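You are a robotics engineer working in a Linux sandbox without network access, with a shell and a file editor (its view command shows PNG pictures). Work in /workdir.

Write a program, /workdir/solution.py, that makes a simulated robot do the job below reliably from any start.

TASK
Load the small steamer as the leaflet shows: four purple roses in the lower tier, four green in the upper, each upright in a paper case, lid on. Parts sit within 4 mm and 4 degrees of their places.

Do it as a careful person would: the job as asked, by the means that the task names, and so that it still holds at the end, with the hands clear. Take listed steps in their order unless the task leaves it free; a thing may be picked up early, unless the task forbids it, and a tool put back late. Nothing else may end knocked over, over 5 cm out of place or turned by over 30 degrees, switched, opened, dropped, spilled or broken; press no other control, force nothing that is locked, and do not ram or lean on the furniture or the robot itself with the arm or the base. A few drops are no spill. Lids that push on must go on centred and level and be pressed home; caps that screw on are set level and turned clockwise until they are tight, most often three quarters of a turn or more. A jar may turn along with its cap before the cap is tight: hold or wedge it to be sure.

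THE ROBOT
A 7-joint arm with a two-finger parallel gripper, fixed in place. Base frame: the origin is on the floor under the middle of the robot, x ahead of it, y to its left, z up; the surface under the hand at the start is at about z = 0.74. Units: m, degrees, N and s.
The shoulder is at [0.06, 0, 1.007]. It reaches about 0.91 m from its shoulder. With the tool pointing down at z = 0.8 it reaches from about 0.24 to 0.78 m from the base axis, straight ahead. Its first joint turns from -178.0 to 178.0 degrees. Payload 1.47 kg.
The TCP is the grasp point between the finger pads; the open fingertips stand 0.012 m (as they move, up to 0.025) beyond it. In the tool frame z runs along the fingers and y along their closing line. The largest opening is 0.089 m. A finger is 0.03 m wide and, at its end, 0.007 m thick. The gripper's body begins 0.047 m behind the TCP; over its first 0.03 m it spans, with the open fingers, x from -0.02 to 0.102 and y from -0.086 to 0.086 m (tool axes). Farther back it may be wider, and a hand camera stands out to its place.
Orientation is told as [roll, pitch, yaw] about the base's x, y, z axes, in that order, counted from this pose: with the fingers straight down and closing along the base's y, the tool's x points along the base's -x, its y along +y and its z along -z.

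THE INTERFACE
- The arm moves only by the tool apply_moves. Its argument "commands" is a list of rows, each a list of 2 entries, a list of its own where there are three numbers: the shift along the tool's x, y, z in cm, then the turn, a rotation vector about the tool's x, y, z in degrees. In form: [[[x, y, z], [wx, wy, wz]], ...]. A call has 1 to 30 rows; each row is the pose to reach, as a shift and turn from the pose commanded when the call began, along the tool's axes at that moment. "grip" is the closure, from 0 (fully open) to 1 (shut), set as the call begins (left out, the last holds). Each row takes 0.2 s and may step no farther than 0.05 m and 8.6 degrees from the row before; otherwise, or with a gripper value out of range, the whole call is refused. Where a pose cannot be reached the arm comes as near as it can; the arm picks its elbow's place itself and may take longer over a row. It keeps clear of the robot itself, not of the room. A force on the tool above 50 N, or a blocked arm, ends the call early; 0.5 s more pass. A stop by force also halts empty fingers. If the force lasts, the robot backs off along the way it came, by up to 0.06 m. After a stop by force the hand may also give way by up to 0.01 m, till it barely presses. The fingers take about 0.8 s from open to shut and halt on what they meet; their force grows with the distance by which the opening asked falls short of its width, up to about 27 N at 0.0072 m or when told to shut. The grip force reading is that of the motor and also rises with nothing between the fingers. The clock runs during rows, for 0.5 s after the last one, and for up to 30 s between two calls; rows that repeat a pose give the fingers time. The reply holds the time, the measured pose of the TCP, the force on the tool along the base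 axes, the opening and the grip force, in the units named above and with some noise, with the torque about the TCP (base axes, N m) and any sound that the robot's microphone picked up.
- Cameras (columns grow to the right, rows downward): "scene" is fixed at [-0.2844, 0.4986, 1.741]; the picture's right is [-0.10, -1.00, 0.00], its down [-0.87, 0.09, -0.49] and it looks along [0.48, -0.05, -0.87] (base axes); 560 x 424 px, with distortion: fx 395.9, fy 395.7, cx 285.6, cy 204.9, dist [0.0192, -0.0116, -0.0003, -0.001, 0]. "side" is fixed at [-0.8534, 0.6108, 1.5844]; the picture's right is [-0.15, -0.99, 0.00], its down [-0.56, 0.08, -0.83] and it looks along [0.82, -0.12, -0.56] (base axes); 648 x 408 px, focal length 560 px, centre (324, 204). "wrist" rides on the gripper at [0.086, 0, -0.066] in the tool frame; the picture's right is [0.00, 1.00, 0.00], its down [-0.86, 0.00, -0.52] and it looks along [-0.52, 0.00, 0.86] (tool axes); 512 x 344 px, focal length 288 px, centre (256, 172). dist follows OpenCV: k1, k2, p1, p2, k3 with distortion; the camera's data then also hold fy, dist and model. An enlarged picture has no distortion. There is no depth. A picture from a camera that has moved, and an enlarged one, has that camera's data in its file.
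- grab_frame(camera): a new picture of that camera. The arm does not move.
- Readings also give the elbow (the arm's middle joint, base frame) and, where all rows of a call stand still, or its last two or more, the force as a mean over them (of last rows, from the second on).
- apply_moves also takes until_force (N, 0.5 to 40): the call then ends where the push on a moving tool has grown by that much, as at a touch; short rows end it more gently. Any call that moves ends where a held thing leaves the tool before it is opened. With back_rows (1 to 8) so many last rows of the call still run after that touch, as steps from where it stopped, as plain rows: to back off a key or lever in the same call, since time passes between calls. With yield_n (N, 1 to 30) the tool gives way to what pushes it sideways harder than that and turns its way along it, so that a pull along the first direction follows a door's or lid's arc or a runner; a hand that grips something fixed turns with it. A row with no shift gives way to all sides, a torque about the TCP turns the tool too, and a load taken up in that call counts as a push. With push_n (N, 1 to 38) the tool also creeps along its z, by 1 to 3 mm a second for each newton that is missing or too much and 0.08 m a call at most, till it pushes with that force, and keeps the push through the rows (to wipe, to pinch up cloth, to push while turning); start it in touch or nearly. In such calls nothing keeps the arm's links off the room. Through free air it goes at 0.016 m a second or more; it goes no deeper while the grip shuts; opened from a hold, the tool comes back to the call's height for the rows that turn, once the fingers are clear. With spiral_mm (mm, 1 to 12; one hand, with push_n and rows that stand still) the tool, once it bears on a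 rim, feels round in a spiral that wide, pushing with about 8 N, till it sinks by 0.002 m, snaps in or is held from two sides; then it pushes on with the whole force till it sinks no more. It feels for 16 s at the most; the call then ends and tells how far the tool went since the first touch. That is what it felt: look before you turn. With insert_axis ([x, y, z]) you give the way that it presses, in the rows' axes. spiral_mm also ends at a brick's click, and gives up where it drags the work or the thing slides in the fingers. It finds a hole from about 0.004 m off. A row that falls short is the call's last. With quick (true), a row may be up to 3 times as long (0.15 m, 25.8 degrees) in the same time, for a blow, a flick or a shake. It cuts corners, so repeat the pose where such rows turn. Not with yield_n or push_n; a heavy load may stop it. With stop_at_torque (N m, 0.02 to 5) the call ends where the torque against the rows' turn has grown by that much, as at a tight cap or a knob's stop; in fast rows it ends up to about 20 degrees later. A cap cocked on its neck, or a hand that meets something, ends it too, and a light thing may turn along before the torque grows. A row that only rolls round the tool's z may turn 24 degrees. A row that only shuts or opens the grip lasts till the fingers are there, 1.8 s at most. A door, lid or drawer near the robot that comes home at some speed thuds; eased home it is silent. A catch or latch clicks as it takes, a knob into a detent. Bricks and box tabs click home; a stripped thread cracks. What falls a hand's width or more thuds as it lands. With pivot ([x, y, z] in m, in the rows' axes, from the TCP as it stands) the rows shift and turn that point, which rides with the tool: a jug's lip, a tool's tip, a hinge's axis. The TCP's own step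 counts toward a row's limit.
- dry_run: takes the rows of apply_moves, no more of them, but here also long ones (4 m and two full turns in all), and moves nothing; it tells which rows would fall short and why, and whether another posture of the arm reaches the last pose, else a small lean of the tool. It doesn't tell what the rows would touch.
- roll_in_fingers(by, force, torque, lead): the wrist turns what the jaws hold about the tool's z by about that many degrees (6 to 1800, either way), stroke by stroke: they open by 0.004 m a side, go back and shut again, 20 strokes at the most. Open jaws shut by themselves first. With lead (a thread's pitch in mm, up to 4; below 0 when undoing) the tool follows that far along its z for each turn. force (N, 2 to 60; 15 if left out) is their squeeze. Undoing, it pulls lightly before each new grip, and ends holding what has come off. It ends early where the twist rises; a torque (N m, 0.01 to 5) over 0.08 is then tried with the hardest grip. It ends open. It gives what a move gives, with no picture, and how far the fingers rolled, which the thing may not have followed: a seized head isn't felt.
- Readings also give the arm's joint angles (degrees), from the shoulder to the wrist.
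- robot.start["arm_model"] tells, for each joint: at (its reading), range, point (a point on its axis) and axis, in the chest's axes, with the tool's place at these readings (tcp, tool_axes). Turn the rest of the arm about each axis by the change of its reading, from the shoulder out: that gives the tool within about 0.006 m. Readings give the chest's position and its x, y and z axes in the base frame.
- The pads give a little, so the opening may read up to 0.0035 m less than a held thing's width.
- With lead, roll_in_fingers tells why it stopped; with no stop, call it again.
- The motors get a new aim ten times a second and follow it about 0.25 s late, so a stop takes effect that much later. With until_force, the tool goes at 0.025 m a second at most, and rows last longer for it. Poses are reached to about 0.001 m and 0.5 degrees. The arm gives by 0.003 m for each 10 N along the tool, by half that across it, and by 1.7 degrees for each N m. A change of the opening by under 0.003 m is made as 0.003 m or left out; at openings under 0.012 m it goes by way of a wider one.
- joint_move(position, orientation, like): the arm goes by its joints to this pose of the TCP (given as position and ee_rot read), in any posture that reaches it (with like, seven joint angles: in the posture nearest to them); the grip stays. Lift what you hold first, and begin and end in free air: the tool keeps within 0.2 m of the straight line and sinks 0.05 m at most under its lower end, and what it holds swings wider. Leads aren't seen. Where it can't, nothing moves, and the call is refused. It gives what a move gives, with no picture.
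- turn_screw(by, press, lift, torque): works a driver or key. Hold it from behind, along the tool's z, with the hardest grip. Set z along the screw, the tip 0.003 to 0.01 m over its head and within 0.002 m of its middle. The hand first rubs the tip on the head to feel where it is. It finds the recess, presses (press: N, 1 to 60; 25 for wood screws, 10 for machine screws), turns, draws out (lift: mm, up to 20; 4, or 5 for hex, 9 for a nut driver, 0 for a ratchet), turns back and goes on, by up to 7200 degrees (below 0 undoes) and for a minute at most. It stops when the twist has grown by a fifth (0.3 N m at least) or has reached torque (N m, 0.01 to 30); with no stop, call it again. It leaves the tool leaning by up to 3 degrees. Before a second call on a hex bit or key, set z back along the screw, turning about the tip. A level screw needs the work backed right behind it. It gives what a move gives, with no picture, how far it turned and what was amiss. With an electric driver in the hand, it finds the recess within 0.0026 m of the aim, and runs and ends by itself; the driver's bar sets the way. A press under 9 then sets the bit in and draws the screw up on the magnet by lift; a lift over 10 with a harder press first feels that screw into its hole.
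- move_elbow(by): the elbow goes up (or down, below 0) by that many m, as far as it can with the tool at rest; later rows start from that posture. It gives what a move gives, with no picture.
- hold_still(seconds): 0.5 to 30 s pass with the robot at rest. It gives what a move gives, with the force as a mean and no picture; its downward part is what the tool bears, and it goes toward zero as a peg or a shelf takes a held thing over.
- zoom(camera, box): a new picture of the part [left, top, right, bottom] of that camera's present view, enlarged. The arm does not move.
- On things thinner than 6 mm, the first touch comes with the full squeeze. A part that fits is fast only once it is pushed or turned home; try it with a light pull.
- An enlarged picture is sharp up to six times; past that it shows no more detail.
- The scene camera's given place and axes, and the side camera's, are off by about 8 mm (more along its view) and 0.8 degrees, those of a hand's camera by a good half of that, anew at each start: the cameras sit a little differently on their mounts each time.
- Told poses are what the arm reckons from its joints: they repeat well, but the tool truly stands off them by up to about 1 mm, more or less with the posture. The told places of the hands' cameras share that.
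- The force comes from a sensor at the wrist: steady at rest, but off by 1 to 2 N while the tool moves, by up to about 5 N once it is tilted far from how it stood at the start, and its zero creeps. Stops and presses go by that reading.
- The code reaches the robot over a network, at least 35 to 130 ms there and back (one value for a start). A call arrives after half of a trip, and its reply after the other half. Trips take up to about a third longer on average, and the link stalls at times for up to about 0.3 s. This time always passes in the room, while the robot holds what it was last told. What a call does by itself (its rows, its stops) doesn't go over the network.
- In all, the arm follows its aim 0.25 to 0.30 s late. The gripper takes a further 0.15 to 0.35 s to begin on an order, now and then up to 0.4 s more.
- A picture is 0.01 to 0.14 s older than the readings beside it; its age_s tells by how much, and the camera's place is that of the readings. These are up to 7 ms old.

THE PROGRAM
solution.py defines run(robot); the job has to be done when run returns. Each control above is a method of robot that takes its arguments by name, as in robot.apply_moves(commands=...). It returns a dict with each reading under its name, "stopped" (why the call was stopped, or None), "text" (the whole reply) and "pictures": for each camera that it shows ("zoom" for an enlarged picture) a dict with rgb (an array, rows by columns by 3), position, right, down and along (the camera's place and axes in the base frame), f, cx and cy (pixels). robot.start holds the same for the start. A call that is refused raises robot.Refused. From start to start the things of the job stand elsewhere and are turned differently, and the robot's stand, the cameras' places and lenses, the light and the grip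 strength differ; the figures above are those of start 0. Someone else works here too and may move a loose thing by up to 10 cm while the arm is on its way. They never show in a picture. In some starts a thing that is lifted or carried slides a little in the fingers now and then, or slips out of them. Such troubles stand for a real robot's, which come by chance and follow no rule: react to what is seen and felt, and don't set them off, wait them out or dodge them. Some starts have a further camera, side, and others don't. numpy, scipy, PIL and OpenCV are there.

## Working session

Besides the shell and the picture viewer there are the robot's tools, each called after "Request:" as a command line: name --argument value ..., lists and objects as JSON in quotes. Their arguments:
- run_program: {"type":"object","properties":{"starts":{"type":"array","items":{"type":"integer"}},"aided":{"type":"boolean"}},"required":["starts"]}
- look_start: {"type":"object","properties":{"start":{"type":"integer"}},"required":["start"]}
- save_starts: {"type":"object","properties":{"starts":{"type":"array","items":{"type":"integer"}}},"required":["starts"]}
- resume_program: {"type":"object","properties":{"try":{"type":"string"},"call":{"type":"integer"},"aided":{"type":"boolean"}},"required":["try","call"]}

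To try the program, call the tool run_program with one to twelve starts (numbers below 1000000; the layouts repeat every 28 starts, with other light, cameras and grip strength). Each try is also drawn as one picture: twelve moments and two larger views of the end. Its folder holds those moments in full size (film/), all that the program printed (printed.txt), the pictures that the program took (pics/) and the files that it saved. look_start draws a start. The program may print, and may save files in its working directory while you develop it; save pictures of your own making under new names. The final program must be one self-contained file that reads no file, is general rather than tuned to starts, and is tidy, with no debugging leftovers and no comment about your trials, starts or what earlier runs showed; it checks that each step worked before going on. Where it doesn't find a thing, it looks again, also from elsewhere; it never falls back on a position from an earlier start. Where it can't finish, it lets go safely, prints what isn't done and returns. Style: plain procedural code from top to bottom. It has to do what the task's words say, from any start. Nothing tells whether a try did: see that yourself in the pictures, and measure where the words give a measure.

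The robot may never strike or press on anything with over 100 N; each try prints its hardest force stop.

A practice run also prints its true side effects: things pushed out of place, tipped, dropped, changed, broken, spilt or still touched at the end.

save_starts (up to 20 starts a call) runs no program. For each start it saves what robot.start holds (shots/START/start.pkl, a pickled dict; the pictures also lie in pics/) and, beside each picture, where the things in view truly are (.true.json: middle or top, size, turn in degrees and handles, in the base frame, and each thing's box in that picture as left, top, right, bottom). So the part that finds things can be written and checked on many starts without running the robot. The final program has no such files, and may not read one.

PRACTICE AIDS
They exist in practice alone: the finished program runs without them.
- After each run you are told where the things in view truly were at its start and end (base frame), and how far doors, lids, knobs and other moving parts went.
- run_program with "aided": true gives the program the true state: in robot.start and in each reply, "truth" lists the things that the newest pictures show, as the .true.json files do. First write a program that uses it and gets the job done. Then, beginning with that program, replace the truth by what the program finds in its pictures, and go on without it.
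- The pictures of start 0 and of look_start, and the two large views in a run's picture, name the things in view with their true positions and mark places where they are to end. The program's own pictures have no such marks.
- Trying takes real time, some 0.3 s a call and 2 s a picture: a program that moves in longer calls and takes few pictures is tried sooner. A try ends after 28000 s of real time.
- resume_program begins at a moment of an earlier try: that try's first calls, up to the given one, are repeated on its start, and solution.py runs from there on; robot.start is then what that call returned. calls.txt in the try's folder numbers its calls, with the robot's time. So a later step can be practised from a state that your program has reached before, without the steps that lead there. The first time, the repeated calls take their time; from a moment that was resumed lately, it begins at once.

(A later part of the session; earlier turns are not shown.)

View /workdir/v/end55.png

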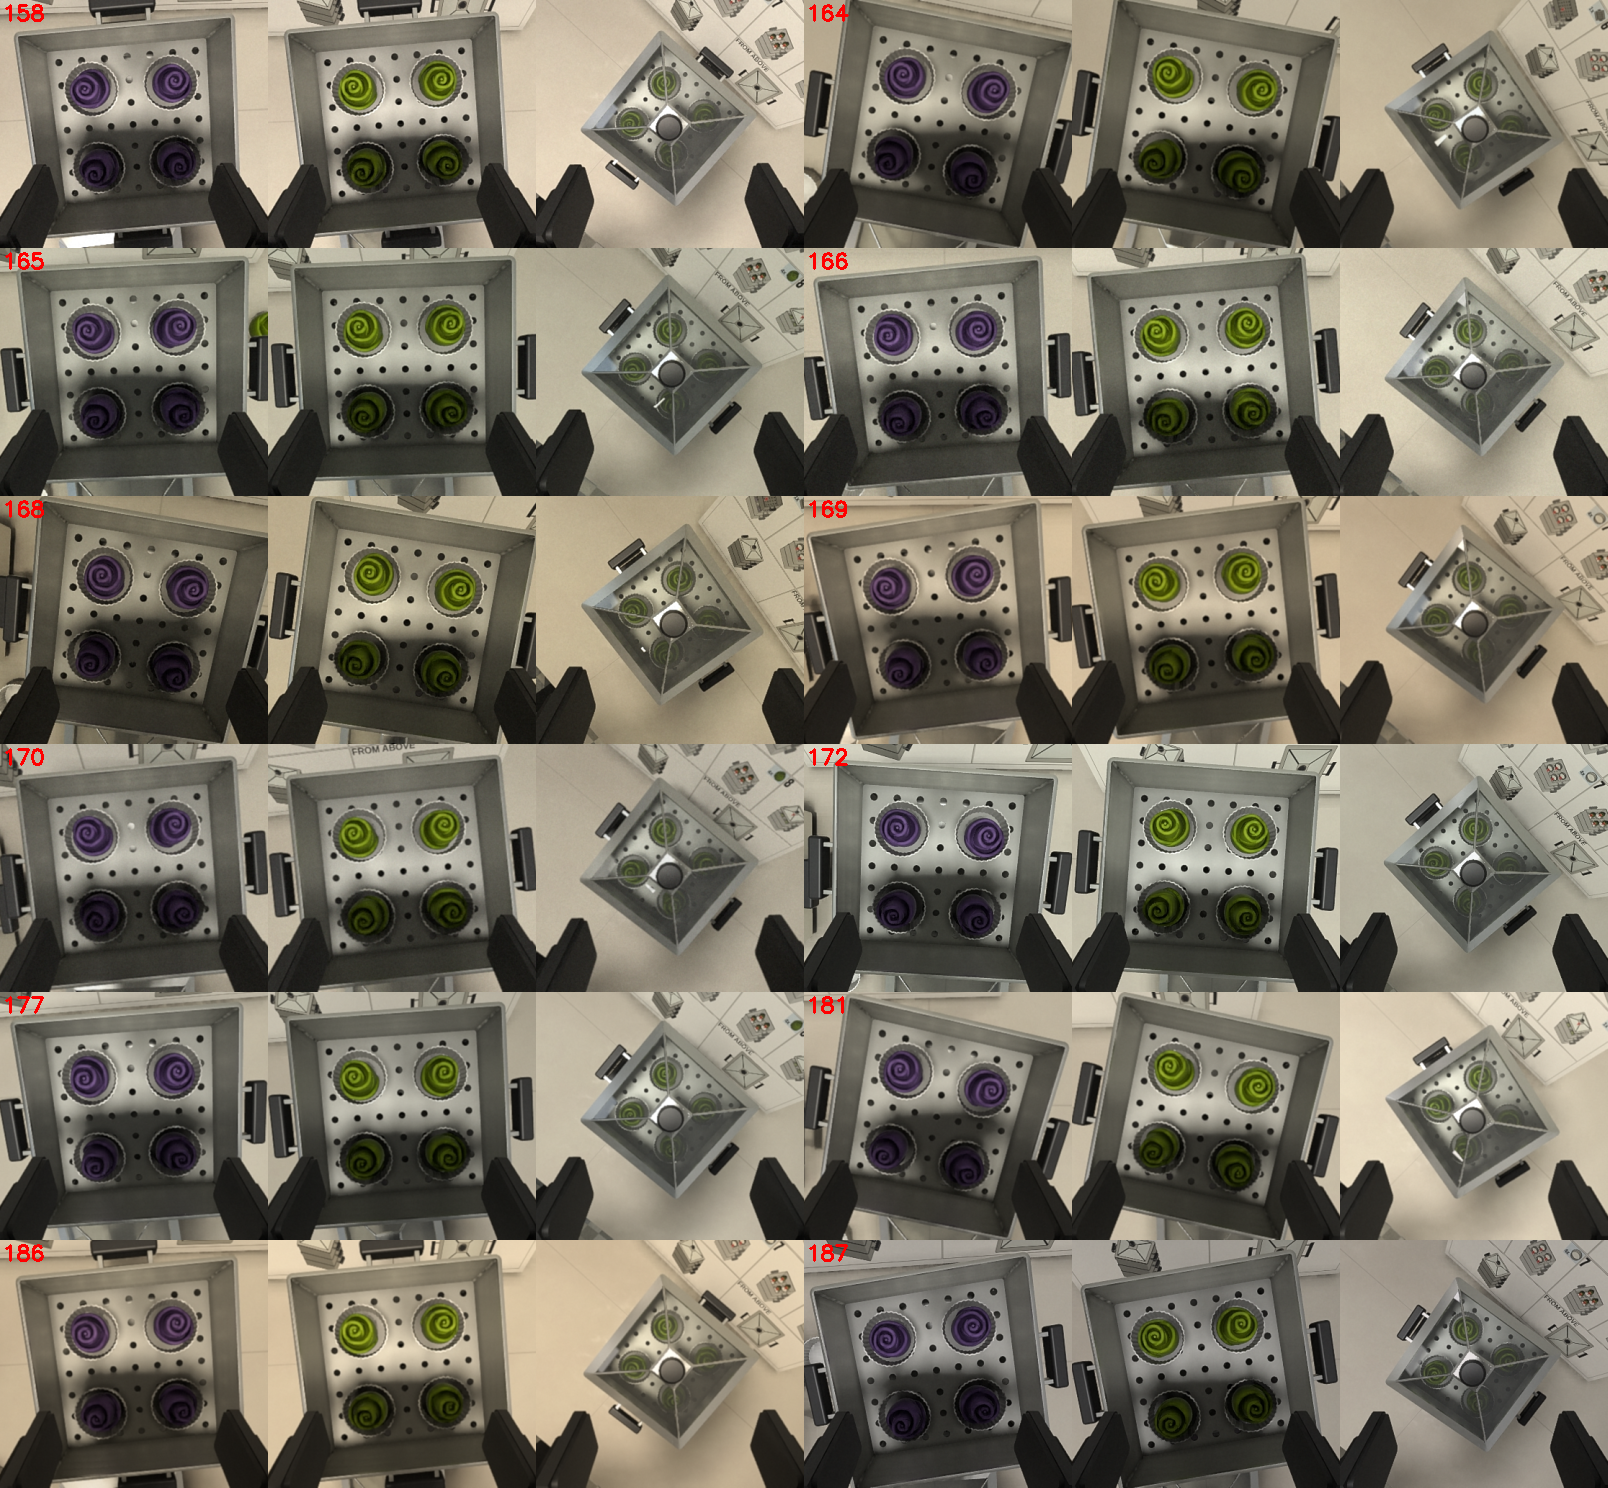

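View /workdir/runs/055_start186/film.png

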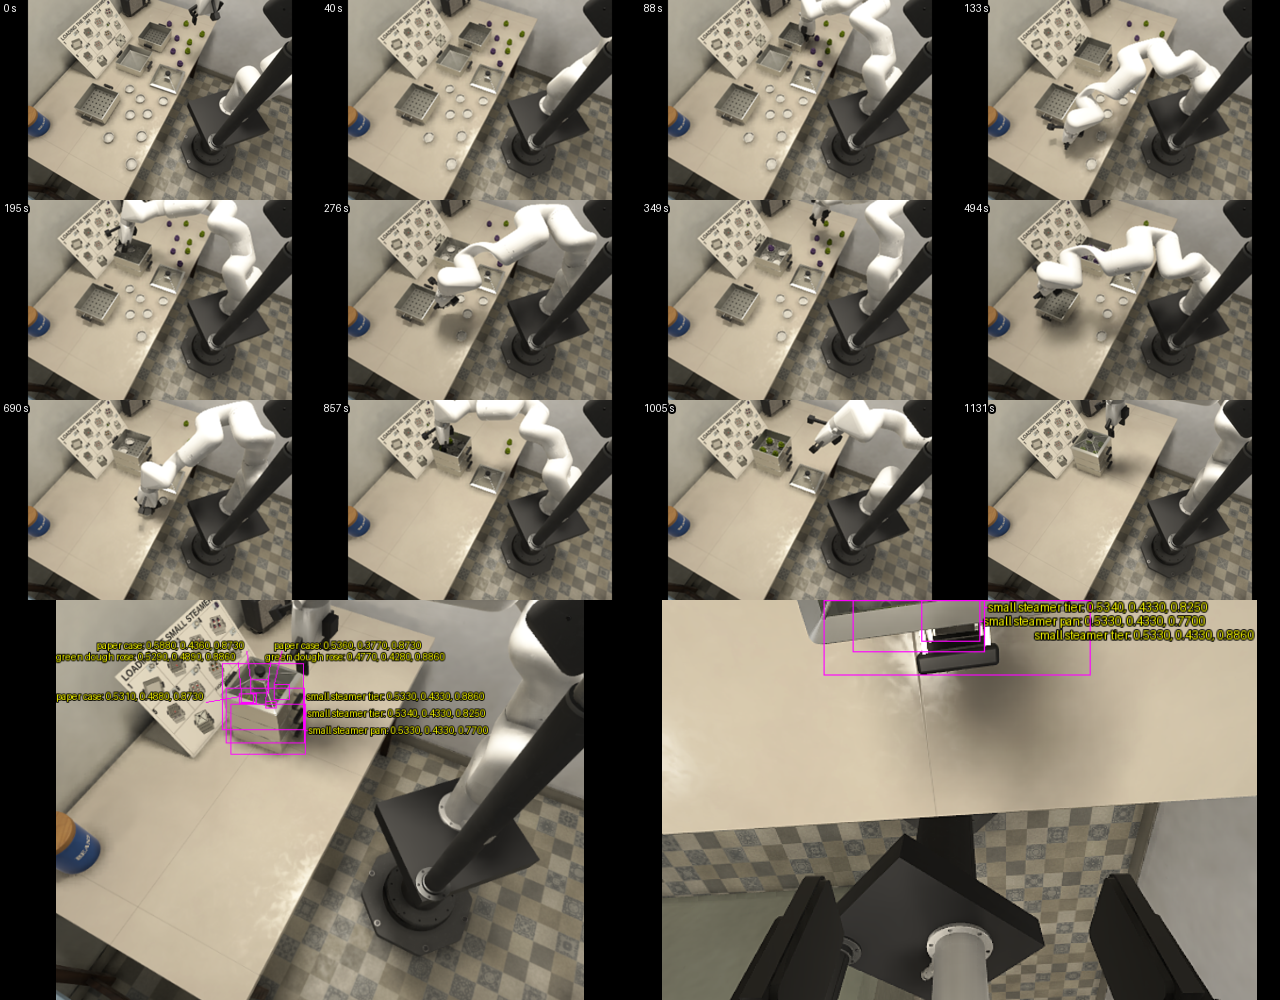

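```bash
cd /workdir && diff -r src src_055 && cmp solution.py <(cat src/*.py) ; python3 -c "import ast;ast.parse(open('solution.py').read())"; grep -nE "open\(|imwrite|imread|pickle|truth|debug" solution.py; grep -n "print(" solution.py; ls runs/055_start187; cmp solution.py runs/055_start187/solution.py 2>&1
```

```text
1392:def push_into_open(thing):
1416:        push_into_open(things[0])
1456:        return push_into_open(thing)
1590:            print("Setback:", trouble)
1605:    print("Not done: " + ", ".join(step[0] for step in steps) if steps else "The steamer is loaded.")
calls.txt
film
film.png
pics
printed.txt
solution.py
```

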